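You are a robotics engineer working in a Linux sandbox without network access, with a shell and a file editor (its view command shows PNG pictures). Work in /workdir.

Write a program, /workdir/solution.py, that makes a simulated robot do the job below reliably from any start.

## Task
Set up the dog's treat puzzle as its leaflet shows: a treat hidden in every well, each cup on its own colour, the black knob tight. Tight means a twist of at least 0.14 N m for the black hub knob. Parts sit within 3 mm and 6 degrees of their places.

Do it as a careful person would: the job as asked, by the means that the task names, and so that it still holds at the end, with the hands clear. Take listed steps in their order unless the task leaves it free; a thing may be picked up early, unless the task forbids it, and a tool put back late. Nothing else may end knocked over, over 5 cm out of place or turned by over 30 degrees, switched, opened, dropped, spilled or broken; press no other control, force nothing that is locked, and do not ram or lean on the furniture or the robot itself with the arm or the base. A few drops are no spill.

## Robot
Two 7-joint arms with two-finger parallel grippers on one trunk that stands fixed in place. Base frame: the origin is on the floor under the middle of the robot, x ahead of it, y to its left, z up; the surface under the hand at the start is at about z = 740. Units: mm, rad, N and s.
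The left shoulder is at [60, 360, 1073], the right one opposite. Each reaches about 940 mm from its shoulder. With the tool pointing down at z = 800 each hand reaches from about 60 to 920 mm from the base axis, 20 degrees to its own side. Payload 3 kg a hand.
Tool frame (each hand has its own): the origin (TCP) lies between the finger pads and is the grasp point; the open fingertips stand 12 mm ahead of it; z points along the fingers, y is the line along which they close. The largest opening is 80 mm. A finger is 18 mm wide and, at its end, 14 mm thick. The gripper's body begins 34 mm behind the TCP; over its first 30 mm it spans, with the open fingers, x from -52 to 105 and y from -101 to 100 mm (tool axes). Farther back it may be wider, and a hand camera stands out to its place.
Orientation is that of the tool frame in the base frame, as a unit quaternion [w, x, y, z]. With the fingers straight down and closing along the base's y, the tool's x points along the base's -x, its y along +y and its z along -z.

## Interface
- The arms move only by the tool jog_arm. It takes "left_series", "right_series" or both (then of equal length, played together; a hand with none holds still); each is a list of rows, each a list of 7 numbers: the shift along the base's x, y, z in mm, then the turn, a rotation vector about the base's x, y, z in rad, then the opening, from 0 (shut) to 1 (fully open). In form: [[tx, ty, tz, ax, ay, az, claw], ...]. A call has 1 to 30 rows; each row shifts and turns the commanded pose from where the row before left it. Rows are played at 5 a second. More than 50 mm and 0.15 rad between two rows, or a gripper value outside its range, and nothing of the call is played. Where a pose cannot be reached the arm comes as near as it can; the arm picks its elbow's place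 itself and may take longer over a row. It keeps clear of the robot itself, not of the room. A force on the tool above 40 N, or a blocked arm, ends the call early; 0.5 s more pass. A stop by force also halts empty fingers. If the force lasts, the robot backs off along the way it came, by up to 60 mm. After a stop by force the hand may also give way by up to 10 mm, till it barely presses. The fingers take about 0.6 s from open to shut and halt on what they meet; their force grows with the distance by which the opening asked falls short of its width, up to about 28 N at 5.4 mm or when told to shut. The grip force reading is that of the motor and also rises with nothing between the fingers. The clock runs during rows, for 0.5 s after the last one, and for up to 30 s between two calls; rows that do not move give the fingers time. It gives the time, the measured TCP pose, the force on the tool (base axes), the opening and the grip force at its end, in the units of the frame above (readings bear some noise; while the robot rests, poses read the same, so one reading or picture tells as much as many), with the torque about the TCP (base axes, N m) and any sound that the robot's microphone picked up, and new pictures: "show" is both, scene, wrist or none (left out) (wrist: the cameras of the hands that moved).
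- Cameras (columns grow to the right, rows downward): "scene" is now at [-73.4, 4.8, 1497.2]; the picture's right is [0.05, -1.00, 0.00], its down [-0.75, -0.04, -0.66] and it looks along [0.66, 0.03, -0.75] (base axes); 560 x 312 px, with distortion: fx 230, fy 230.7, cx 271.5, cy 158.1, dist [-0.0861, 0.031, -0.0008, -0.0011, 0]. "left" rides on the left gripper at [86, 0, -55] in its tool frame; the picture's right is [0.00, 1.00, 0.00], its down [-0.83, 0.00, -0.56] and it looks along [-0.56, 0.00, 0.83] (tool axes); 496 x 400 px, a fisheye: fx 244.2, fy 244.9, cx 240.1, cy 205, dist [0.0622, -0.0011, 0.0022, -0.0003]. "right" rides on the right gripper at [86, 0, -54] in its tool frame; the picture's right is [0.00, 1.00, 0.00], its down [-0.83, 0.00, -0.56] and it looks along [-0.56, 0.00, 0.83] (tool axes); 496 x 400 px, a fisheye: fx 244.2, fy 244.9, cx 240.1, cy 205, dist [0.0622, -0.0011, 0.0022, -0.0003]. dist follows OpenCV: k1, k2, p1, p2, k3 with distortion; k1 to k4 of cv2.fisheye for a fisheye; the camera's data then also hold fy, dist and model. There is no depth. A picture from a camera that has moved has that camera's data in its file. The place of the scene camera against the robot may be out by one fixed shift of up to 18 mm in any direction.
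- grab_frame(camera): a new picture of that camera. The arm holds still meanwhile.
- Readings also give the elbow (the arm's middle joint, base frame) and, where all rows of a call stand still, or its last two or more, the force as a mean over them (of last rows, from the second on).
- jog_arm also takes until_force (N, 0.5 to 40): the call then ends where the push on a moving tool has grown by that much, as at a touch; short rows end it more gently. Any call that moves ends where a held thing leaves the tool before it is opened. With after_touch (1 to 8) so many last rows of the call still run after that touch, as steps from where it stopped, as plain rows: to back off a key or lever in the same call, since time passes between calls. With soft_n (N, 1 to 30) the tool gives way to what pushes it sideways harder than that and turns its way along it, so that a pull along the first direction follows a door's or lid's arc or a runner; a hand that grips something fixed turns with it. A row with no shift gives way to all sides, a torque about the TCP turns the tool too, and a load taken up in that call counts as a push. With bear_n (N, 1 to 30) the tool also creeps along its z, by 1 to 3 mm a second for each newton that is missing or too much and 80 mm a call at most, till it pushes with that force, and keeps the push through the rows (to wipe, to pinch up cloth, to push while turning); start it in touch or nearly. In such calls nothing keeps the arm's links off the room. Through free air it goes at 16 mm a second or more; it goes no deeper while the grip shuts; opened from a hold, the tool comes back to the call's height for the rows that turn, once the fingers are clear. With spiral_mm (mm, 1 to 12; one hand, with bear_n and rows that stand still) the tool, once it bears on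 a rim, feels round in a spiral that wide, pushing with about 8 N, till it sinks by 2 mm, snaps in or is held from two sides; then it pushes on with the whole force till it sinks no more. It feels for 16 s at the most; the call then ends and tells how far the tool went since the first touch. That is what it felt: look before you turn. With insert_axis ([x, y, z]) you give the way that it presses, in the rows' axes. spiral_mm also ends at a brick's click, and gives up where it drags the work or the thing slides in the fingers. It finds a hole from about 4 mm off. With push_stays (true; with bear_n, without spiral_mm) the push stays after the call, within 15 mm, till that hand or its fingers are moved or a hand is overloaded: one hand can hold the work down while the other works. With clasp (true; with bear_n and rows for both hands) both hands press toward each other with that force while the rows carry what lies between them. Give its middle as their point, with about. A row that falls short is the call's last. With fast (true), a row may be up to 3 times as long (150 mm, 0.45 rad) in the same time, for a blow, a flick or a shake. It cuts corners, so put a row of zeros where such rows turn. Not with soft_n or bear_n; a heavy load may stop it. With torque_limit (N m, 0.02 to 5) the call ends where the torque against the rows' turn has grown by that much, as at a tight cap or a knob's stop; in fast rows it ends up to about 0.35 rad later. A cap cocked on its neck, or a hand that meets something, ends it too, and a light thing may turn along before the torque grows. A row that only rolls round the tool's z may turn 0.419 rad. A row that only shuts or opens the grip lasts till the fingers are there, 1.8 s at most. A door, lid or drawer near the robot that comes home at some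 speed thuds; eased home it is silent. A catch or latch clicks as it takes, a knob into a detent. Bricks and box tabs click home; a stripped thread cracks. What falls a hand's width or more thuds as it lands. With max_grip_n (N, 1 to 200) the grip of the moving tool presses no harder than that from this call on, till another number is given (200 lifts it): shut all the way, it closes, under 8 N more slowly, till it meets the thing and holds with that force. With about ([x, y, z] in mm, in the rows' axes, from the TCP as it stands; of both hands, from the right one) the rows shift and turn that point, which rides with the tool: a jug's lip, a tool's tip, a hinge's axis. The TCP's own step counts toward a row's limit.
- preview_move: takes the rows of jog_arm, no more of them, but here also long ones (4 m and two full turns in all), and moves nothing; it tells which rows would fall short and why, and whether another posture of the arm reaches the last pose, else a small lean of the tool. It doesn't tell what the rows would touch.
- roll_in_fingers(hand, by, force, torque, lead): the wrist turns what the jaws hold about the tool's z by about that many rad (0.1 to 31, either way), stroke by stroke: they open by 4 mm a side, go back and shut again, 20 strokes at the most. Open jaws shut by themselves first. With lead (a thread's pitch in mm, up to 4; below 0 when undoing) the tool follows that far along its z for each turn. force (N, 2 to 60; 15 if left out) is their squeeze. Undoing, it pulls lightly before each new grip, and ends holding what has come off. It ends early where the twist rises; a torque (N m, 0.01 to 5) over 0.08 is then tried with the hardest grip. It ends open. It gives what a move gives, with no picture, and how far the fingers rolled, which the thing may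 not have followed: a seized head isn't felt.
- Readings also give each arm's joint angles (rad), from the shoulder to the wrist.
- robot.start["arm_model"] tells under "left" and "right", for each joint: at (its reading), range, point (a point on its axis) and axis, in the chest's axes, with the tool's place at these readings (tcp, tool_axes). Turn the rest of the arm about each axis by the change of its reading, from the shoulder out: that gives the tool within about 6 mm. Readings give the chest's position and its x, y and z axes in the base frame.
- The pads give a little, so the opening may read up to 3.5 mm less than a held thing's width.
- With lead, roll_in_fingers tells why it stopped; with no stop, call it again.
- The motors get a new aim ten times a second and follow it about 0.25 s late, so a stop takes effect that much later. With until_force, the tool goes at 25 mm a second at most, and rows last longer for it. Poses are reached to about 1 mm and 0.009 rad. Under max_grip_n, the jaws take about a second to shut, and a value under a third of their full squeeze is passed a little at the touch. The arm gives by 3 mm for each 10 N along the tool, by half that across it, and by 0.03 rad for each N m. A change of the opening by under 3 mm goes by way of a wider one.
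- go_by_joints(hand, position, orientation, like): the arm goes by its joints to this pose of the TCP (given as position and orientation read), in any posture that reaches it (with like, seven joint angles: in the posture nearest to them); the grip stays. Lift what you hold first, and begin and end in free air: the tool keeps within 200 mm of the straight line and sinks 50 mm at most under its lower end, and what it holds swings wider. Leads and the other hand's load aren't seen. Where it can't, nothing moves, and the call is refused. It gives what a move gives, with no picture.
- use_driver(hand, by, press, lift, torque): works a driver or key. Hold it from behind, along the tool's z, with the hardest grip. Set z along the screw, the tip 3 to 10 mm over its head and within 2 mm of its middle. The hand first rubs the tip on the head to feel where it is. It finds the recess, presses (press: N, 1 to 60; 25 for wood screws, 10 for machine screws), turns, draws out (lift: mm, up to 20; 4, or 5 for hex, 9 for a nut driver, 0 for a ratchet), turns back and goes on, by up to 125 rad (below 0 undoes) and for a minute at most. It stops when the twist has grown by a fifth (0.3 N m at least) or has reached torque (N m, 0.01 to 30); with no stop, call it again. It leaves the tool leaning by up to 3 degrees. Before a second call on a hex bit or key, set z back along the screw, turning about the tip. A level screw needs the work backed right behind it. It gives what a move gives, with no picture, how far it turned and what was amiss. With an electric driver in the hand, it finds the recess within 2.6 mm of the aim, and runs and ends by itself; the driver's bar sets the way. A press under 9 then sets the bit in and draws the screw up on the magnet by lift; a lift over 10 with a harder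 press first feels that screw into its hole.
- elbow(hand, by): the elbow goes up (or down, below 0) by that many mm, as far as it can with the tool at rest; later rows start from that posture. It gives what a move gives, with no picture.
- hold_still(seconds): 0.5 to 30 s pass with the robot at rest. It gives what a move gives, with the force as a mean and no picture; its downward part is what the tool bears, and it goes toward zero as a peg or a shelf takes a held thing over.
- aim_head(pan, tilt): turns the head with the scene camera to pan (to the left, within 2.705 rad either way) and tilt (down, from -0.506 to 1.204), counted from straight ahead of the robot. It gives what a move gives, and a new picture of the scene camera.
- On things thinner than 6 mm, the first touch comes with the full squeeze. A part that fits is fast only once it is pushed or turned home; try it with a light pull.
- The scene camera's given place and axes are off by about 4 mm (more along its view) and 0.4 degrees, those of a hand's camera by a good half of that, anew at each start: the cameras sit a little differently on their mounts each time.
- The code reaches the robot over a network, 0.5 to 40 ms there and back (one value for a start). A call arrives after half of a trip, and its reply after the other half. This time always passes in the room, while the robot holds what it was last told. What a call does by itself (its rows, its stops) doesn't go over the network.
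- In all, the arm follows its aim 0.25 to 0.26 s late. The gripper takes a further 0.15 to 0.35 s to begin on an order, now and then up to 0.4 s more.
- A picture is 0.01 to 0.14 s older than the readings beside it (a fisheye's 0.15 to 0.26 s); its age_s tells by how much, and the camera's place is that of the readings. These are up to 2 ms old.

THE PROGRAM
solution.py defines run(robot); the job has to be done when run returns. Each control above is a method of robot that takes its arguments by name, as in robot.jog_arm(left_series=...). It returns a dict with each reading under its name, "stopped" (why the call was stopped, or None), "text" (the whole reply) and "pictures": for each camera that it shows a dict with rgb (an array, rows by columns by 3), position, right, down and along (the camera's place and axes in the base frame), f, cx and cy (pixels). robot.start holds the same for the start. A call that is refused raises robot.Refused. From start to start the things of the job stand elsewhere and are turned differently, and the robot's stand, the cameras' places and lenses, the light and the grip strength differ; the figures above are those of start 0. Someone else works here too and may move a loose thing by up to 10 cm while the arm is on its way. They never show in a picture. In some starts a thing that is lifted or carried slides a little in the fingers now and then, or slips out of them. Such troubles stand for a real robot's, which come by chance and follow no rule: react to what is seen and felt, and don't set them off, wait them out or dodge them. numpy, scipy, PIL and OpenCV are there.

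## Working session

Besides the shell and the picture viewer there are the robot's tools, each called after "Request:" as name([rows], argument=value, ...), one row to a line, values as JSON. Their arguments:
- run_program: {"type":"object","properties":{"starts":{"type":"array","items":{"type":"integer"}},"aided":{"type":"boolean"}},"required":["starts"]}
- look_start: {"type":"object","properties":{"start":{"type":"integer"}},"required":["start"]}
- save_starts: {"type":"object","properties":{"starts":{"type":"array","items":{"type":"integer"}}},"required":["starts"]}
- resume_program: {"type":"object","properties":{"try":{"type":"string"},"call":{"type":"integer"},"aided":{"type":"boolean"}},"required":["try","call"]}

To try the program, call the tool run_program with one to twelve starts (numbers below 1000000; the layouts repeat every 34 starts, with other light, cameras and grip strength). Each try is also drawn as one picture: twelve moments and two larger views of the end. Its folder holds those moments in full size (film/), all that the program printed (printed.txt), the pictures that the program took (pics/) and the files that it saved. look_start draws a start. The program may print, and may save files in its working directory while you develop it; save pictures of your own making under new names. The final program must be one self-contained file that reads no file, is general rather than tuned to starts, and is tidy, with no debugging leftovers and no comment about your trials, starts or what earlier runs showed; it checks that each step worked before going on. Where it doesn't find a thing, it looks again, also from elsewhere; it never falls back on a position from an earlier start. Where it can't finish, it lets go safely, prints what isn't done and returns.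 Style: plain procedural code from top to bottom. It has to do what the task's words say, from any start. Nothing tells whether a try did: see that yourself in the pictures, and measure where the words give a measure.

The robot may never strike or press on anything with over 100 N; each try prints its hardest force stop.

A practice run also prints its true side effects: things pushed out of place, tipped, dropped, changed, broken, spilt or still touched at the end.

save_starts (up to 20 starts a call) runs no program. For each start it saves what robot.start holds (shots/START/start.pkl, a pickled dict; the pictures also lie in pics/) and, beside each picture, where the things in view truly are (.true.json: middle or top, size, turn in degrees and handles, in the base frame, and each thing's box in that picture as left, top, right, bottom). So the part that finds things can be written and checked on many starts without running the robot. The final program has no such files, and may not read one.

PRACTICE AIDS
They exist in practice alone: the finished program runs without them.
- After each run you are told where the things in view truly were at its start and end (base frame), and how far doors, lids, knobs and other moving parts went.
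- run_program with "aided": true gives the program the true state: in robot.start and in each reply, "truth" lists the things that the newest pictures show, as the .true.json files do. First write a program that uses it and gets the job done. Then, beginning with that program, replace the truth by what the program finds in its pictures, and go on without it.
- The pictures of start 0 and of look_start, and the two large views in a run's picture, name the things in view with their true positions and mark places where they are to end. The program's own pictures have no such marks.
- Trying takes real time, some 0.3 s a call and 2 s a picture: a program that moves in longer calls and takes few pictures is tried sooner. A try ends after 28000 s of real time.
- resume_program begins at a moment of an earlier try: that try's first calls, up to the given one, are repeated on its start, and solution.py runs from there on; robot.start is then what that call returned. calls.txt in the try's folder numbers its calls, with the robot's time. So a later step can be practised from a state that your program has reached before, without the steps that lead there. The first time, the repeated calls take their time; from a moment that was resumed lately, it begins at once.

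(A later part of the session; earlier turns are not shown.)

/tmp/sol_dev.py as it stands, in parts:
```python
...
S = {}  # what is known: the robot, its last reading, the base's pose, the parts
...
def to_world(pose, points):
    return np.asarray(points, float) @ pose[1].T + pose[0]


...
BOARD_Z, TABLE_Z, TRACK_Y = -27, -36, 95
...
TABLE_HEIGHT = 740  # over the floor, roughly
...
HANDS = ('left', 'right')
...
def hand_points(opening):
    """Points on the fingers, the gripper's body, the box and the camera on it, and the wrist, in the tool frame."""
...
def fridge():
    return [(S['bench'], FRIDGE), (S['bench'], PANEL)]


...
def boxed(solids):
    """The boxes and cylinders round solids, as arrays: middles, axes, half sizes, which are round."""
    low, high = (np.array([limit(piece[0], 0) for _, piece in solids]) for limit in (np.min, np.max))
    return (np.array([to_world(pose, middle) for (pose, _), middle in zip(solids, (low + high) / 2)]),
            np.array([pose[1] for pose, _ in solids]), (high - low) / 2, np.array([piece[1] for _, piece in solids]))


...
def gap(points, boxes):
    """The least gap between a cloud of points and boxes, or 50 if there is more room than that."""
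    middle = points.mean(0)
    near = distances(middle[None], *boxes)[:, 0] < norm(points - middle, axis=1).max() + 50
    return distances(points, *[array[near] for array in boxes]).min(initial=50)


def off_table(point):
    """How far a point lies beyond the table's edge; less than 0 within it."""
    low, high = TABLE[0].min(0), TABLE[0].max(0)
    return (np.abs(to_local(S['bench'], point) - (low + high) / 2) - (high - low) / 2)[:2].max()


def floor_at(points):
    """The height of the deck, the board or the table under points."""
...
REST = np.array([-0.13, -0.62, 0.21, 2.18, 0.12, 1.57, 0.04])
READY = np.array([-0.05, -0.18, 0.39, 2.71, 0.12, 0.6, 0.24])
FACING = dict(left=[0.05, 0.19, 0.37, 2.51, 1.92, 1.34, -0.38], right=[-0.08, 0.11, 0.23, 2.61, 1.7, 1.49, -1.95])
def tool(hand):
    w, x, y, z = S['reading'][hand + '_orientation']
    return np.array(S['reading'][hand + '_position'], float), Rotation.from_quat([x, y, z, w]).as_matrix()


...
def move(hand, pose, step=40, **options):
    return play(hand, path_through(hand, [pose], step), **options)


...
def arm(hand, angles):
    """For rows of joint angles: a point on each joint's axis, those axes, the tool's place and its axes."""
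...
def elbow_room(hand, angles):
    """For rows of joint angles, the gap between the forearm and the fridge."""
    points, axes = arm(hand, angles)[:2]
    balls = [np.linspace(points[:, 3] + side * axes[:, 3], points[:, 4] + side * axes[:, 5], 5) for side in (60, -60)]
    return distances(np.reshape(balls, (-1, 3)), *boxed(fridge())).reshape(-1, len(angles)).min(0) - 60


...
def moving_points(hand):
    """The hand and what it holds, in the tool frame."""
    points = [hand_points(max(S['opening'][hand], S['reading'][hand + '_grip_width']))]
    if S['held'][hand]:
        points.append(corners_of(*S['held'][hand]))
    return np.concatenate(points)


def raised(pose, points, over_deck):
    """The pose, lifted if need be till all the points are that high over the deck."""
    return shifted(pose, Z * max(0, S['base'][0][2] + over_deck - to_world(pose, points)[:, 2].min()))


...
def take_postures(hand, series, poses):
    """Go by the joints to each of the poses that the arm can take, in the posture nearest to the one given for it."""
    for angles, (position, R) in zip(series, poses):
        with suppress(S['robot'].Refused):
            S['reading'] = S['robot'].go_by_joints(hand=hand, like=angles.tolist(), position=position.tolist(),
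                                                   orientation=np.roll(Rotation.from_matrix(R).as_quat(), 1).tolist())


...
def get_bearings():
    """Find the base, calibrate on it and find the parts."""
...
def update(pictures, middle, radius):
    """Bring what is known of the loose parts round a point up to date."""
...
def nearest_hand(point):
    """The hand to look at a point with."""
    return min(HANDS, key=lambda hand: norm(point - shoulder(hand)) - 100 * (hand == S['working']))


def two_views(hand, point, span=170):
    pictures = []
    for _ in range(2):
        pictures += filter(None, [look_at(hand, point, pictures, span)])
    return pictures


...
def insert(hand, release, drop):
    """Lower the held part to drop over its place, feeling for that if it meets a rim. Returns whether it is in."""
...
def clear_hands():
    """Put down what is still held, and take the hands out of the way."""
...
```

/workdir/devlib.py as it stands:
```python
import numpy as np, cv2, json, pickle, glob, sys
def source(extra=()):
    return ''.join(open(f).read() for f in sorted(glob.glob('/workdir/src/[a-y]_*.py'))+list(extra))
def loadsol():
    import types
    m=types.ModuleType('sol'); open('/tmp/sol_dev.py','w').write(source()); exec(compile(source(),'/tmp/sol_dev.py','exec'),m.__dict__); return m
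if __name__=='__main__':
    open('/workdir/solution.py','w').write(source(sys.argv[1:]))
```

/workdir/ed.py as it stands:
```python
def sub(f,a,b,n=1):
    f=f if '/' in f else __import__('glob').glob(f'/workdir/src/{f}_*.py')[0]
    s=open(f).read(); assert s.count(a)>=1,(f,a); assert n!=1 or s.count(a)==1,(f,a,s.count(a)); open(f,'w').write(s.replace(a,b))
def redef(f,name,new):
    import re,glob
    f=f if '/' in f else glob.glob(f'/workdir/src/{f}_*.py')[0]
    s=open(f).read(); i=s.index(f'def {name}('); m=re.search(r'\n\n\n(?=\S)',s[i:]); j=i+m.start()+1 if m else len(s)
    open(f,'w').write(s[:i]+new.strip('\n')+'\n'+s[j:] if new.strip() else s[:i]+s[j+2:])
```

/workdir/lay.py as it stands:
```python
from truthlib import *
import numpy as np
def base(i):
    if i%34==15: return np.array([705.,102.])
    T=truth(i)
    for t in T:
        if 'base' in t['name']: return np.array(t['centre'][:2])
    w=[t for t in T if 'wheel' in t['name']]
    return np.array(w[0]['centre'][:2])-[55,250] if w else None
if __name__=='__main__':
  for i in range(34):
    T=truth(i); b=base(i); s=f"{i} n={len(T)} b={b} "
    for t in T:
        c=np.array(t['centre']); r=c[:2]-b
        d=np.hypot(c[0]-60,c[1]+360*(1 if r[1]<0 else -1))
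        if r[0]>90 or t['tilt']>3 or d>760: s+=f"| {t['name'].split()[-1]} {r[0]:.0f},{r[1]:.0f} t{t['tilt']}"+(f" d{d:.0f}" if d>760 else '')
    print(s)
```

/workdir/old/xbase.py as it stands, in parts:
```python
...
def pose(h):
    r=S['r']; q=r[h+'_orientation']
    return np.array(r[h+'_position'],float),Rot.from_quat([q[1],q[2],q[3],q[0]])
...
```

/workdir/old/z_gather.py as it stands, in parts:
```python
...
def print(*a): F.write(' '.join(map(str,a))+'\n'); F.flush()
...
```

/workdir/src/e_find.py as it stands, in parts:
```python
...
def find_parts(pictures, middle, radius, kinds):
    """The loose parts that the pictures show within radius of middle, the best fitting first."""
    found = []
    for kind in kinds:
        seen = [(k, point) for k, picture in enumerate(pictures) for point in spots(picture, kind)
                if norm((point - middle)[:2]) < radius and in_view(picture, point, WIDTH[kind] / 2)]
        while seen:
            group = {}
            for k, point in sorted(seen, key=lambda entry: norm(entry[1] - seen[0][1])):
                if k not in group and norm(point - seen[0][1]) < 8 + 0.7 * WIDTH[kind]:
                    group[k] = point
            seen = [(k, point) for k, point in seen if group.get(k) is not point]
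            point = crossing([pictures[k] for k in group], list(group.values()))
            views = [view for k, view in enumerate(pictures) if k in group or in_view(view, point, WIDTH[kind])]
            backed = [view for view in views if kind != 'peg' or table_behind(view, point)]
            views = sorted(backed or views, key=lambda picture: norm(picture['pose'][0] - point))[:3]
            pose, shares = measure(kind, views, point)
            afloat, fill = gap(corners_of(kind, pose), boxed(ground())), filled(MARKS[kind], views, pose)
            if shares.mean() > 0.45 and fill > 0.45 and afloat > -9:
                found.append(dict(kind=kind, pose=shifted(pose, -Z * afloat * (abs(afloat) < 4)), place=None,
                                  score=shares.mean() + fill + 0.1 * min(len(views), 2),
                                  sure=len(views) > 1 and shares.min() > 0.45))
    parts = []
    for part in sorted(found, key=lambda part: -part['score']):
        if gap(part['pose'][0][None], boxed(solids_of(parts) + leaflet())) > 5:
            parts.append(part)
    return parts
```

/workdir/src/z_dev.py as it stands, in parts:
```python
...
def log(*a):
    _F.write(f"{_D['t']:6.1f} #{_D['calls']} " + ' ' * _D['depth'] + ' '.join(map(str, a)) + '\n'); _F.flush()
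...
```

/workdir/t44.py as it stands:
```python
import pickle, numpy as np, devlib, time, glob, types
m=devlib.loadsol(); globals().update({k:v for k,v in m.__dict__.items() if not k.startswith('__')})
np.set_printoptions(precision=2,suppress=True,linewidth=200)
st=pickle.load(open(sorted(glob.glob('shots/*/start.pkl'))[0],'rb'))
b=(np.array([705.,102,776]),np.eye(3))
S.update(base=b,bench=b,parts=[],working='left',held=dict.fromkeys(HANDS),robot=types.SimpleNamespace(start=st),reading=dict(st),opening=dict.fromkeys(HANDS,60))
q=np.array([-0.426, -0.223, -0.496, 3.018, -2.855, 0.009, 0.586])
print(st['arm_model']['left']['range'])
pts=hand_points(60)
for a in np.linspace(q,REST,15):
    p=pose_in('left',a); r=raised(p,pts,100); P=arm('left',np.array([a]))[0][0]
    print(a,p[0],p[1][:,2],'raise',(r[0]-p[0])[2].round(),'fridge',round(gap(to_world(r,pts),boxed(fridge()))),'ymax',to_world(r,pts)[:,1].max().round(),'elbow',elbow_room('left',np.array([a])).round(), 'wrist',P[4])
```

```bash
cd /workdir; export OMP_NUM_THREADS=1; cat > /tmp/e1.py <<'EOF'
from ed import *
redef('b','unwind','''
def past_fridge(hand, angles, points):
    """These joint angles, with the whole arm swung aside as far as it takes to keep it off the fridge."""
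    series = angles + np.outer(np.arange(0, 0.7, 0.03), np.eye(7)[0])
    room = [gap(to_world(pose, points), boxed(fridge())) - 15 for pose in zip(*arm(hand, series)[2:])]
    return series[np.argmax(np.minimum(room, elbow_room(hand, series)).clip(max=10))]


def unwind(hand, posture=REST):
    """Take the arm by its joints to a posture, keeping the hand well above the parts and off the fridge."""
    points = moving_points(hand)
    move(hand, raised(tool(hand), points, 80))
    series = np.linspace(S['reading'][hand + '_joint angles'], posture, 8)[1:]
    series = np.array([past_fridge(hand, angles, points) for angles in series])
    take_postures(hand, series, [raised(pose, points, 100) for pose in zip(*arm(hand, series)[2:])])
''')
sub('e',"if shares.mean() > 0.45 and fill > 0.45 and afloat > -9:","if shares.mean() > 0.45 and fill > 0.45 and afloat > -9 and off_table(pose[0]) < -5:")
EOF
PYTHONPATH=. python3 /tmp/e1.py; cat >> t44.py <<'EOF'
print('----')
ser=np.array([q]+[past_fridge('left',a,pts) for a in np.linspace(q,REST,8)[1:]]); print(ser[:,0]-np.linspace(q,REST,8)[:,0])
fine=np.concatenate([np.linspace(a,c,6) for a,c in zip(ser,ser[1:])])
print(min(gap(to_world(p,pts),boxed(fridge())) for p in zip(*arm('left',fine)[2:])),elbow_room('left',fine).min())
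for bx,by in ((655,-48),(755,-48),(705,-48)):
    b=(np.array([bx,by,776.]),np.eye(3)); S.update(base=b,bench=b)
    for h in HANDS:
        print(bx,by,h,[(round(past_fridge(h,np.array(a),hand_points(80))[0]-a[0],2),elbow_room(h,np.array([a]))[0].round()) for a in (REST,READY,FACING[h])])
EOF
python3 t44.py | sed -n '/----/,$p' | sed 's/np.float64//g'; python3 t45.py 032_start299 705 102 | grep ^peg;  python3 devlib.py src/z_dev.py src/z_exp.py
```

```text
----
[0.   0.18 0.21 0.21 0.18 0.06 0.   0.  ]
18.47921755787354 32.00787817125939
655 -48 left [((0.0), (29.0)), ((0.0), (37.0)), ((0.0), (19.0))]
655 -48 right [((0.0), (639.0)), ((0.0), (592.0)), ((0.0), (689.0))]
755 -48 left [((0.0), (35.0)), ((0.0), (67.0)), ((0.0), (58.0))]
755 -48 right [((0.0), (639.0)), ((0.0), (592.0)), ((0.0), (695.0))]
705 -48 left [((0.0), (31.0)), ((0.0), (50.0)), ((0.0), (27.0))]
705 -48 right [((0.0), (639.0)), ((0.0), (592.0)), ((0.0), (693.0))]
peg [ 877.9 -154.2  762.2] 1.7663006536443448e-05 1.7785198517177838 True -136.97238939964845
peg [ 570.3 -132.9  771.2] 6.2155659652833185e-06 1.7395898288514267 True -194.93558231597552
```

Request:
resume_program(try="032_start299", call=560, aided=true)

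```text
start 299: the program ran to its end; ended at 785 s after 8 calls; force stops 0; side effects: none; picture: runs/037_start299/film.png
truly, at the start (base frame, mm): liver treat middle [420.0, 142.0, 748.0], turned -63.0 degrees; liver treat middle [493.0, 357.0, 748.0], turned -62.0 degrees; liver treat middle [499.0, -101.0, 748.0], turned -77.0 degrees; liver treat middle [553.0, 62.0, 757.0], turned -56.0 degrees; liver treat middle [497.0, 82.0, 748.0], turned 131.0 degrees; liver treat middle [518.0, 2.0, 757.0], turned 41.0 degrees; liver treat middle [498.0, 142.0, 751.0], turned -89.0 degrees; red hiding cup middle [770.0, -103.0, 766.0], turned -90.0 degrees; yellow hiding cup middle [770.0, -178.0, 766.0], turned -90.0 degrees; green hiding cup middle [857.0, -230.0, 762.0], turned 147.0 degrees; orange sliding cover middle [515.0, 200.0, 764.0], turned 86.0 degrees; white locking peg middle [569.0, -133.0, 771.0], turned 6.0 degrees; orange sliding cover middle [635.0, 397.0, 764.0], turned -90.0 degrees; white locking peg middle [877.0, -155.0, 762.0], turned -75.0 degrees; purple spinner wheel middle [760.0, 352.0, 759.0], turned -90.0 degrees; black hub knob middle [523.0, -151.0, 757.0], turned 157.0 degrees
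truly, at the end (base frame, mm): liver treat middle [432.0, 218.0, 748.0], turned -64.0 degrees; liver treat middle [635.0, 136.0, 767.0], turned -122.0 degrees; liver treat middle [778.0, 102.0, 767.0], turned 41.0 degrees; liver treat middle [704.0, 131.0, 767.0], turned 72.0 degrees; liver treat middle [705.0, 73.0, 767.0], turned 141.0 degrees; red hiding cup middle [770.0, -103.0, 766.0], turned -90.0 degrees; yellow hiding cup middle [770.0, -178.0, 766.0], turned -90.0 degrees; green hiding cup middle [857.0, -230.0, 762.0], turned 147.0 degrees; orange sliding cover middle [756.0, 197.0, 791.0], turned 90.0 degrees; white locking peg middle [569.0, -133.0, 771.0], turned 6.0 degrees; orange sliding cover middle [756.0, 7.0, 791.0], turned -90.0 degrees; white locking peg middle [718.0, 197.0, 782.0], turned -89.0 degrees; purple spinner wheel middle [760.0, 352.0, 759.0], turned -90.0 degrees; black hub knob middle [523.0, -151.0, 757.0], turned 157.0 degrees
truly, parts that move: fridge door turns from 0 (shut) to 112 (open) degrees: 0 at the start, 0 to 0 on the way, 0 at the end
   0.0 #0 unwind left ([-480.   390.6   65.6] l20 y-76.8) [-0.426, -0.223, -0.496, 3.018, -2.855, 0.009, 0.586]
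 785.1 #8 unwind -> left ([-288.8  196.7  476.4] l0 y-0.2) [-0.115, -0.618, 0.201, 2.18, 0.11, 1.569, 0.047]
```

```bash
cd /workdir; cat > src/z_exp.py <<'EOF'
# ---- experiment
def _exp(robot):
    S.update(robot=robot, reading=robot.start, working=None, parts=[], surveys=0, wood={}, tight=False,
             deck=TABLE_HEIGHT - TABLE_Z, opening=dict.fromkeys(HANDS, 80), held=dict.fromkeys(HANDS),
             mount=dict.fromkeys(HANDS, (np.zeros(3), np.eye(3))))
    get_bearings()
    rng = np.random.default_rng(int(abs(S['base'][0][0] * 1000 + S['base'][0][1] * 10)))
    none = 0
    for k in range(60):
        p = rng.uniform([-450, -425], [305, 425])
        if k % 2:
            a = rng.integers(2); p[a] = ((-445, 300), (-420, 420))[a][int(rng.random() < (0.35, 0.7)[a])]
        if p[0] > 125 and abs(p[1]) < 225: continue
        point = to_world(S['bench'], [*p, 0]); point[2] = floor_at(point) + 12
        hand = nearest_hand(point)
        pics = two_views(hand, point, (150, 170, 230)[k % 3])
        log('LOOK', hand, p.round(), len(pics), S['reading'][hand + '_joint angles'])
        none += len(pics) < 2
    print('fewer than two views:', none)
    clear_hands()
_run = _exp
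EOF
python3 devlib.py src/z_dev.py src/z_exp.py; python3 - <<'EOF'
import sys; sys.path.insert(0,'/workdir')
from lay import base
print([(i,*map(int,base(i))) for i in range(34)])
EOF
```

```text
[(0, 655, 102), (1, 655, 2), (2, 705, 52), (3, 755, 52), (4, 655, 2), (5, 655, 52), (6, 755, 2), (7, 655, -48), (8, 705, 52), (9, 755, 152), (10, 655, 152), (11, 705, 2), (12, 705, 2), (13, 705, 2), (14, 705, 52), (15, 705, 102), (16, 655, 52), (17, 655, 2), (18, 655, 52), (19, 755, 52), (20, 655, 52), (21, 755, 102), (22, 655, -48), (23, 655, -48), (24, 655, 2), (25, 705, -48), (26, 705, 152), (27, 705, 102), (28, 755, 102), (29, 705, 152), (30, 705, 2), (31, 655, 52), (32, 705, 2), (33, 705, -48)]
```

Request:
run_program(starts=[22,33,26,19,27,17], aided=true)

```text
start 22: the program ran to its end; ended at 825 s after 571 calls; force stops 0; side effects: none; picture: runs/038_start22/film.png
truly, at the start (base frame, mm): liver treat middle [448.0, -45.0, 748.0], turned -171.0 degrees; liver treat middle [443.0, -3.0, 751.0], turned 93.0 degrees; liver treat middle [509.0, 208.0, 757.0], turned 7.0 degrees; liver treat middle [360.0, 22.0, 748.0], turned -12.0 degrees; liver treat middle [396.0, -25.0, 748.0], turned -78.0 degrees; liver treat middle [521.0, -231.0, 757.0], turned 57.0 degrees; liver treat middle [360.0, -108.0, 748.0], turned 46.0 degrees; red hiding cup middle [720.0, -253.0, 766.0], turned -90.0 degrees; yellow hiding cup middle [720.0, -328.0, 766.0], turned -90.0 degrees; green hiding cup middle [818.0, -346.0, 757.0], turned 114.0 degrees; orange sliding cover middle [585.0, 167.0, 764.0], turned -90.0 degrees; white locking peg middle [417.0, -86.0, 751.0], turned -102.0 degrees; orange sliding cover middle [585.0, 247.0, 764.0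], turned -90.0 degrees; white locking peg middle [468.0, -279.0, 771.0], turned 104.0 degrees; purple spinner wheel middle [710.0, 202.0, 759.0], turned -90.0 degrees; black hub knob middle [480.0, -347.0, 757.0], turned 127.0 degrees
truly, at the end (base frame, mm): liver treat middle [448.0, -45.0, 748.0], turned -171.0 degrees; liver treat middle [443.0, -3.0, 751.0], turned 93.0 degrees; liver treat middle [509.0, 208.0, 757.0], turned 7.0 degrees; liver treat middle [360.0, 22.0, 748.0], turned -12.0 degrees; liver treat middle [396.0, -25.0, 748.0], turned -78.0 degrees; liver treat middle [521.0, -231.0, 757.0], turned 57.0 degrees; liver treat middle [360.0, -108.0, 748.0], turned 46.0 degrees; red hiding cup middle [720.0, -253.0, 766.0], turned -90.0 degrees; yellow hiding cup middle [720.0, -328.0, 766.0], turned -90.0 degrees; green hiding cup middle [818.0, -346.0, 757.0], turned 114.0 degrees; orange sliding cover middle [585.0, 167.0, 764.0], turned -90.0 degrees; white locking peg middle [417.0, -86.0, 751.0], turned -102.0 degrees; orange sliding cover middle [618.0, 290.0, 764.0], turned -84.0 degrees; white locking peg middle [468.0, -279.0, 771.0], turned 104.0 degrees; purple spinner wheel middle [710.0, 202.0, 759.0], turned -90.0 degrees; black hub knob middle [480.0, -347.0, 757.0], turned 127.0 degrees
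fewer than two views: 7

start 33: the program ran to its end; ended at 1011 s after 684 calls; force stops 0; side effects: none; picture: runs/038_start33/film.png
truly, at the start (base frame, mm): liver treat middle [459.0, 6.0, 748.0], turned -66.0 degrees; liver treat middle [554.0, -98.0, 757.0], turned 60.0 degrees; liver treat middle [558.0, 167.0, 757.0], turned -68.0 degrees; liver treat middle [415.0, -60.0, 748.0], turned 114.0 degrees; liver treat middle [544.0, -394.0, 757.0], turned -145.0 degrees; liver treat middle [410.0, -205.0, 748.0], turned 29.0 degrees; liver treat middle [528.0, -251.0, 757.0], turned -61.0 degrees; red hiding cup middle [770.0, -253.0, 766.0], turned -90.0 degrees; yellow hiding cup middle [770.0, -328.0, 766.0], turned -90.0 degrees; green hiding cup middle [770.0, -403.0, 766.0], turned -90.0 degrees; orange sliding cover middle [486.0, 128.0, 760.0], turned -47.0 degrees; white locking peg middle [953.0, -307.0, 762.0], turned 78.0 degrees; orange sliding cover middle [494.0, 210.0, 761.0], turned -17.0 degrees; white locking peg middle [838.0, -414.0, 771.0], turned -65.0 degrees; purple spinner wheel middle [760.0, 202.0, 759.0], turned -90.0 degrees; black hub knob middle [461.0, -117.0, 749.0], turned 101.0 degrees
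truly, at the end (base frame, mm): liver treat middle [459.0, 6.0, 748.0], turned -66.0 degrees; liver treat middle [554.0, -98.0, 757.0], turned 60.0 degrees; liver treat middle [558.0, 167.0, 757.0], turned -68.0 degrees; liver treat middle [415.0, -60.0, 748.0], turned 114.0 degrees; liver treat middle [544.0, -394.0, 757.0], turned -145.0 degrees; liver treat middle [410.0, -205.0, 748.0], turned 29.0 degrees; liver treat middle [528.0, -251.0, 757.0], turned -61.0 degrees; red hiding cup middle [770.0, -253.0, 766.0], turned -90.0 degrees; yellow hiding cup middle [770.0, -328.0, 766.0], turned -90.0 degrees; green hiding cup middle [770.0, -403.0, 766.0], turned -90.0 degrees; orange sliding cover middle [486.0, 128.0, 760.0], turned -47.0 degrees; white locking peg middle [953.0, -307.0, 762.0], turned 78.0 degrees; orange sliding cover middle [494.0, 210.0, 761.0], turned -17.0 degrees; white locking peg middle [838.0, -414.0, 771.0], turned -65.0 degrees; purple spinner wheel middle [760.0, 202.0, 759.0], turned -90.0 degrees; black hub knob middle [461.0, -117.0, 749.0], turned 101.0 degrees
fewer than two views: 1

start 26: the program ran to its end; ended at 859 s after 580 calls; force stops 0; side effects: none; picture: runs/038_start26/film.png
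truly, at the start (base frame, mm): liver treat middle [399.0, 198.0, 748.0], turned -143.0 degrees; liver treat middle [457.0, 277.0, 748.0], turned 66.0 degrees; liver treat middle [515.0, 348.0, 757.0], turned 46.0 degrees; liver treat middle [544.0, -35.0, 757.0], turned 110.0 degrees; liver treat middle [548.0, 413.0, 757.0], turned -78.0 degrees; liver treat middle [553.0, 200.0, 757.0], turned 54.0 degrees; liver treat middle [450.0, 153.0, 748.0], turned 104.0 degrees; red hiding cup middle [524.0, 75.0, 766.0], turned -174.0 degrees; yellow hiding cup middle [770.0, -128.0, 766.0], turned -90.0 degrees; green hiding cup middle [835.0, -210.0, 766.0], turned 90.0 degrees; orange sliding cover middle [635.0, 367.0, 764.0], turned -90.0 degrees; white locking peg middle [463.0, 95.0, 762.0], turned 36.0 degrees; orange sliding cover middle [635.0, 447.0, 764.0], turned -90.0 degrees; white locking peg middle [847.0, -147.0, 762.0], turned 105.0 degrees; purple spinner wheel middle [760.0, 402.0, 759.0], turned -90.0 degrees; black hub knob middle [428.0, 8.0, 749.0], turned -47.0 degrees
truly, at the end (base frame, mm): liver treat middle [399.0, 198.0, 748.0], turned -143.0 degrees; liver treat middle [457.0, 277.0, 748.0], turned 66.0 degrees; liver treat middle [515.0, 348.0, 757.0], turned 46.0 degrees; liver treat middle [544.0, -35.0, 757.0], turned 110.0 degrees; liver treat middle [548.0, 413.0, 757.0], turned -78.0 degrees; liver treat middle [553.0, 200.0, 757.0], turned 54.0 degrees; liver treat middle [450.0, 153.0, 748.0], turned 104.0 degrees; red hiding cup middle [524.0, 75.0, 766.0], turned -174.0 degrees; yellow hiding cup middle [770.0, -128.0, 766.0], turned -90.0 degrees; green hiding cup middle [835.0, -210.0, 766.0], turned 90.0 degrees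; orange sliding cover middle [635.0, 367.0, 764.0], turned -90.0 degrees; white locking peg middle [463.0, 95.0, 762.0], turned 36.0 degrees; orange sliding cover middle [635.0, 447.0, 764.0], turned -90.0 degrees; white locking peg middle [847.0, -147.0, 762.0], turned 105.0 degrees; purple spinner wheel middle [760.0, 402.0, 759.0], turned -90.0 degrees; black hub knob middle [428.0, 8.0, 749.0], turned -47.0 degrees
fewer than two views: 0

start 19: the program ran to its end; ended at 830 s after 550 calls; force stops 0; side effects: none; picture: runs/038_start19/film.png
truly, at the start (base frame, mm): liver treat middle [482.0, 91.0, 748.0], turned 71.0 degrees; liver treat middle [539.0, 119.0, 751.0], turned 83.0 degrees; liver treat middle [464.0, 155.0, 748.0], turned -35.0 degrees; liver treat middle [585.0, 261.0, 757.0], turned 6.0 degrees; liver treat middle [612.0, 44.0, 757.0], turned 152.0 degrees; liver treat middle [575.0, -106.0, 757.0], turned 92.0 degrees; liver treat middle [540.0, -52.0, 751.0], turned 95.0 degrees; red hiding cup middle [579.0, -167.0, 766.0], turned 69.0 degrees; yellow hiding cup middle [905.0, -308.0, 762.0], turned -67.0 degrees; green hiding cup middle [820.0, -303.0, 766.0], turned -90.0 degrees; orange sliding cover middle [529.0, 27.0, 755.0], turned 59.0 degrees; white locking peg middle [725.0, -163.0, 771.0], turned -90.0 degrees; orange sliding cover middle [596.0, 169.0, 764.0], turned 171.0 degrees; white locking peg middle [438.0, -28.0, 762.0], turned 117.0 degrees; purple spinner wheel middle [810.0, 302.0, 759.0], turned -90.0 degrees; black hub knob middle [588.0, -273.0, 757.0], turned 171.0 degrees
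truly, at the end (base frame, mm): liver treat middle [482.0, 91.0, 748.0], turned 71.0 degrees; liver treat middle [539.0, 119.0, 751.0], turned 83.0 degrees; liver treat middle [464.0, 155.0, 748.0], turned -35.0 degrees; liver treat middle [585.0, 261.0, 757.0], turned 6.0 degrees; liver treat middle [612.0, 44.0, 757.0], turned 152.0 degrees; liver treat middle [575.0, -106.0, 757.0], turned 92.0 degrees; liver treat middle [540.0, -52.0, 751.0], turned 95.0 degrees; red hiding cup middle [579.0, -167.0, 766.0], turned 69.0 degrees; yellow hiding cup middle [990.0, -339.0, 757.0], turned -77.0 degrees; green hiding cup middle [820.0, -303.0, 766.0], turned -90.0 degrees; orange sliding cover middle [529.0, 27.0, 755.0], turned 59.0 degrees; white locking peg middle [725.0, -163.0, 771.0], turned -90.0 degrees; orange sliding cover middle [596.0, 169.0, 764.0], turned 171.0 degrees; white locking peg middle [438.0, -28.0, 762.0], turned 117.0 degrees; purple spinner wheel middle [810.0, 302.0, 759.0], turned -90.0 degrees; black hub knob middle [588.0, -273.0, 757.0], turned 171.0 degrees
fewer than two views: 0

start 27: the program ran to its end; ended at 864 s after 563 calls; force stops 0; side effects: none; picture: runs/038_start27/film.png
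truly, at the start (base frame, mm): liver treat middle [420.0, 142.0, 748.0], turned -63.0 degrees; liver treat middle [493.0, 357.0, 748.0], turned -62.0 degrees; liver treat middle [499.0, -101.0, 748.0], turned -77.0 degrees; liver treat middle [553.0, 62.0, 757.0], turned -56.0 degrees; liver treat middle [497.0, 82.0, 748.0], turned 131.0 degrees; liver treat middle [518.0, 2.0, 757.0], turned 41.0 degrees; liver treat middle [498.0, 142.0, 751.0], turned -89.0 degrees; red hiding cup middle [770.0, -103.0, 766.0], turned -90.0 degrees; yellow hiding cup middle [770.0, -178.0, 766.0], turned -90.0 degrees; green hiding cup middle [857.0, -230.0, 762.0], turned 147.0 degrees; orange sliding cover middle [515.0, 200.0, 764.0], turned 86.0 degrees; white locking peg middle [569.0, -133.0, 771.0], turned 6.0 degrees; orange sliding cover middle [635.0, 397.0, 764.0], turned -90.0 degrees; white locking peg middle [877.0, -156.0, 762.0], turned -75.0 degrees; purple spinner wheel middle [760.0, 352.0, 759.0], turned -90.0 degrees; black hub knob middle [523.0, -151.0, 757.0], turned 157.0 degrees
truly, at the end (base frame, mm): liver treat middle [420.0, 142.0, 748.0], turned -63.0 degrees; liver treat middle [493.0, 357.0, 748.0], turned -62.0 degrees; liver treat middle [499.0, -101.0, 748.0], turned -77.0 degrees; liver treat middle [553.0, 62.0, 757.0], turned -56.0 degrees; liver treat middle [497.0, 82.0, 748.0], turned 131.0 degrees; liver treat middle [518.0, 2.0, 757.0], turned 41.0 degrees; liver treat middle [498.0, 142.0, 751.0], turned -89.0 degrees; red hiding cup middle [770.0, -103.0, 766.0], turned -90.0 degrees; yellow hiding cup middle [770.0, -178.0, 766.0], turned -90.0 degrees; green hiding cup middle [857.0, -230.0, 762.0], turned 147.0 degrees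; orange sliding cover middle [515.0, 200.0, 764.0], turned 86.0 degrees; white locking peg middle [569.0, -133.0, 771.0], turned 6.0 degrees; orange sliding cover middle [635.0, 397.0, 764.0], turned -90.0 degrees; white locking peg middle [877.0, -156.0, 762.0], turned -75.0 degrees; purple spinner wheel middle [760.0, 352.0, 759.0], turned -90.0 degrees; black hub knob middle [523.0, -151.0, 757.0], turned 157.0 degrees
fewer than two views: 0

start 17: the program ran to its end; ended at 969 s after 642 calls; force stops 0; side effects: none; picture: runs/038_start17/film.png
truly, at the start (base frame, mm): liver treat middle [487.0, 216.0, 757.0], turned 60.0 degrees; liver treat middle [414.0, -25.0, 748.0], turned 65.0 degrees; liver treat middle [505.0, 262.0, 757.0], turned 111.0 degrees; liver treat middle [481.0, -130.0, 757.0], turned -47.0 degrees; liver treat middle [491.0, 15.0, 757.0], turned 160.0 degrees; liver treat middle [474.0, 79.0, 757.0], turned -56.0 degrees; liver treat middle [423.0, 111.0, 748.0], turned 29.0 degrees; red hiding cup middle [720.0, -203.0, 766.0], turned -90.0 degrees; yellow hiding cup middle [807.0, -269.0, 762.0], turned 78.0 degrees; green hiding cup middle [788.0, -333.0, 766.0], turned 177.0 degrees; orange sliding cover middle [340.0, 65.0, 755.0], turned -90.0 degrees; white locking peg middle [398.0, -82.0, 762.0], turned -79.0 degrees; orange sliding cover middle [585.0, 297.0, 764.0], turned -90.0 degrees; white locking peg middle [476.0, -315.0, 771.0], turned -95.0 degrees; purple spinner wheel middle [710.0, 252.0, 759.0], turned -90.0 degrees; black hub knob middle [489.0, -218.0, 757.0], turned -179.0 degrees
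truly, at the end (base frame, mm): liver treat middle [487.0, 216.0, 757.0], turned 60.0 degrees; liver treat middle [414.0, -25.0, 748.0], turned 65.0 degrees; liver treat middle [505.0, 262.0, 757.0], turned 111.0 degrees; liver treat middle [481.0, -130.0, 757.0], turned -47.0 degrees; liver treat middle [491.0, 15.0, 757.0], turned 160.0 degrees; liver treat middle [474.0, 79.0, 757.0], turned -56.0 degrees; liver treat middle [423.0, 111.0, 748.0], turned 29.0 degrees; red hiding cup middle [720.0, -203.0, 766.0], turned -90.0 degrees; yellow hiding cup middle [807.0, -269.0, 762.0], turned 78.0 degrees; green hiding cup middle [788.0, -333.0, 766.0], turned 177.0 degrees; orange sliding cover middle [340.0, 65.0, 755.0], turned -90.0 degrees; white locking peg middle [398.0, -82.0, 762.0], turned -79.0 degrees; orange sliding cover middle [585.0, 297.0, 764.0], turned -90.0 degrees; white locking peg middle [476.0, -315.0, 771.0], turned -95.0 degrees; purple spinner wheel middle [710.0, 252.0, 759.0], turned -90.0 degrees; black hub knob middle [489.0, -218.0, 757.0], turned -179.0 degrees
fewer than two views: 4
```

```bash
cd /workdir; for r in runs/038_*; do echo == $r $(tail -1 $r/log.txt | cut -c1-120); grep -c unwind.-\> $r/log.txt; grep "FAILED\|REFUSED\|STOP" $r/log.txt | grep -v "until_force" | cut -c1-230 | head -6; grep LOOK $r/log.txt | awk '{ if ($0 ~ /\] [01] \[/) print $4,$5,$6,$7,$8 }' | tr '\n' ';'; echo; done
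```

```text
== runs/038_start17 968.9 #642 real 1178.4195017814636 cpu 137.544978078 room 0.267816373108019
9
 181.9 #110 travel -> FAILED right ([-404.2 -188.8   43.3] l0 y-8.5) ([-238.8 -299.5  473.5] l0 y0.3) [1.36, -0.934, -0.693, 2.142, -0.55, 1.777, 0.773]
 361.3 #229  REFUSED go_by_joints it found no way there; nothing moved
 361.3 #230  REFUSED go_by_joints it found no way there; nothing moved
 710.7 #466  REFUSED go_by_joints it found no way there; nothing moved
 710.7 #467  REFUSED go_by_joints it found no way there; nothing moved
 852.8 #564 travel -> FAILED left ([-445.2  151.    43.9] l0 y-54.2) ([-416.4  170.3   99.4] l0 y-47.2) [-0.169, -1.723, 1.567, 3.032, 1.578, 1.719, -0.881]
right [-445. -370.] 0 [0.567,;left [-445. 341.] 0 [0.229,;right [-445. -347.] 0 [0.073,;left [-445. 368.] 0 [-0.122,;
== runs/038_start19 829.5 #550 real 1001.6549472808838 cpu 89.284002466 room 20.433040927028458
5

== runs/038_start22 825.0 #571 real 1038.4407608509064 cpu 146.711781522 room 2.455040441186725
6
 453.3 #301 travel -> FAILED right ([-411.2 -493.5   43.3] l0 y-29.8) ([-338.2 -454.3   67. ] l0 y37.8) [-1.307, -0.271, 1.028, 3.016, 0.717, 0.349, -1.644]
 672.8 #458 travel -> FAILED right ([-373.4 -439.8   43.3] l0 y-80.9) ([-357.1 -416.6   96.5] l0 y-71.0) [-1.401, -1.665, 1.564, 3.033, 1.574, 1.667, -0.052]
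 710.6 #491 travel -> FAILED right ([-429.  -524.9  108.5] l0 y8.1) ([-237.3 -249.8  476.4] l0 y-0.1) [-1.169, -1.037, 0.726, 2.119, 0.637, 1.862, -0.536]
 714.3 #497 travel -> FAILED right ([-429.  -524.9  108.5] l0 y8.1) ([-237.3 -249.6  476.8] l0 y-0.1) [-1.232, -1.086, 0.735, 2.11, 0.674, 1.902, -0.579]
 787.4 #545 travel -> FAILED left ([-237.3  346.6  476.2] l0 y-0.1) ([-464.1   64.5   67.7] l0 y-38.8) [1.208, -0.005, 0.003, 2.831, 0.007, 0.311, 0.527]
right [-445. -358.] 0 [0.108,;right [-445. -382.] 0 [-0.672,;right [-445. -418.] 1 [-1.646,;left [-445. 366.] 0 [0.225,;right [-442. -274.] 0 [-1.765,;right [-432. -420.] 0 [-0.461,;left [-432. 420.] 0 [-0.117,;
== runs/038_start26 858.7 #580 real 1062.9021625518799 cpu 92.97963169 room 20.024116530321635
8
 214.4 #130 travel -> FAILED right ([-430.7 -360.2   60.3] l0 y35.4) ([-287.8 -451.4  480.3] l0 y0.0) [1.093, -0.791, -0.581, 2.15, -0.408, 1.679, 0.613]
 317.2 #198 travel -> FAILED right ([-430.4 -370.   108.5] l0 y61.8) ([-324.8 -464.7  108.7] l0 y106.7) [-0.607, -0.403, 0.92, 2.93, 0.634, 0.555, -2.149]
 641.8 #426 travel -> FAILED left ([-475.5   18.4  109.4] l0 y-48.3) ([-469.4   19.9  114.8] l0 y-47.1) [-0.168, -1.724, 1.492, 3.033, 1.506, 1.731, -0.88]

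== runs/038_start27 863.6 #563 real 1039.348955631256 cpu 105.262985121 room 0.8556059924692008
3
 450.7 #282 travel -> FAILED right ([-493.5 -202.8   61.4] l20 y-120.4) ([-503.2 -163.1   62.4] l12 y-120.3) [0.784, -0.01, 0.087, 2.957, -1.068, -0.04, -2.244]
 476.6 #306 travel -> FAILED left ([-382.5  232.7   69.3] l0 y11.5) ([ -6.9  64.4 121.1] l0 y13.6) [0.873, 0.688, -0.677, 1.71, 0.52, 0.937, 0.223]
 485.8 #316 travel -> FAILED left ([-382.5  232.7   69.3] l0 y11.5) ([ -7.2  64.2 120.4] l0 y13.3) [0.871, 0.686, -0.674, 1.71, 0.515, 0.935, 0.223]
 761.2 #496 travel -> FAILED left ([-410.3  369.1  108.5] l0 y-18.7) ([  38.2 -105.5   68.6] l0 y-165.9) [-0.009, 1.278, 0.991, 1.014, -0.993, 1.276, -2.066]

== runs/038_start33 1011.4 #684 real 1193.771423816681 cpu 116.661269104 room 2.376761844628845
10
 223.9 #141  REFUSED go_by_joints it found no way there; nothing moved
 223.9 #142  REFUSED go_by_joints it found no way there; nothing moved
 223.9 #143  REFUSED go_by_joints it found no way there; nothing moved
 341.0 #221 travel -> FAILED right ([-394.6 -381.9  108.5] l0 y28.3) ([-392.3 -327.5  132.6] l0 y15.4) [-1.054, -1.723, 1.403, 3.032, 1.414, 1.744, -1.215]
 504.7 #332  REFUSED go_by_joints it found no way there; nothing moved
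left [-445. 423.] 1 [-0.857,;
```

```bash
cd /workdir; cp -r src old/src_038; python3 devlib.py src/z_dev.py; tail -2 solution.py | cut -c1-80
```

```text
    except Exception: log(traceback.format_exc()); print(traceback.format_exc()[
    log('real', time.time() - t0, 'cpu', time.process_time(), 'room', _D.get('ro
```

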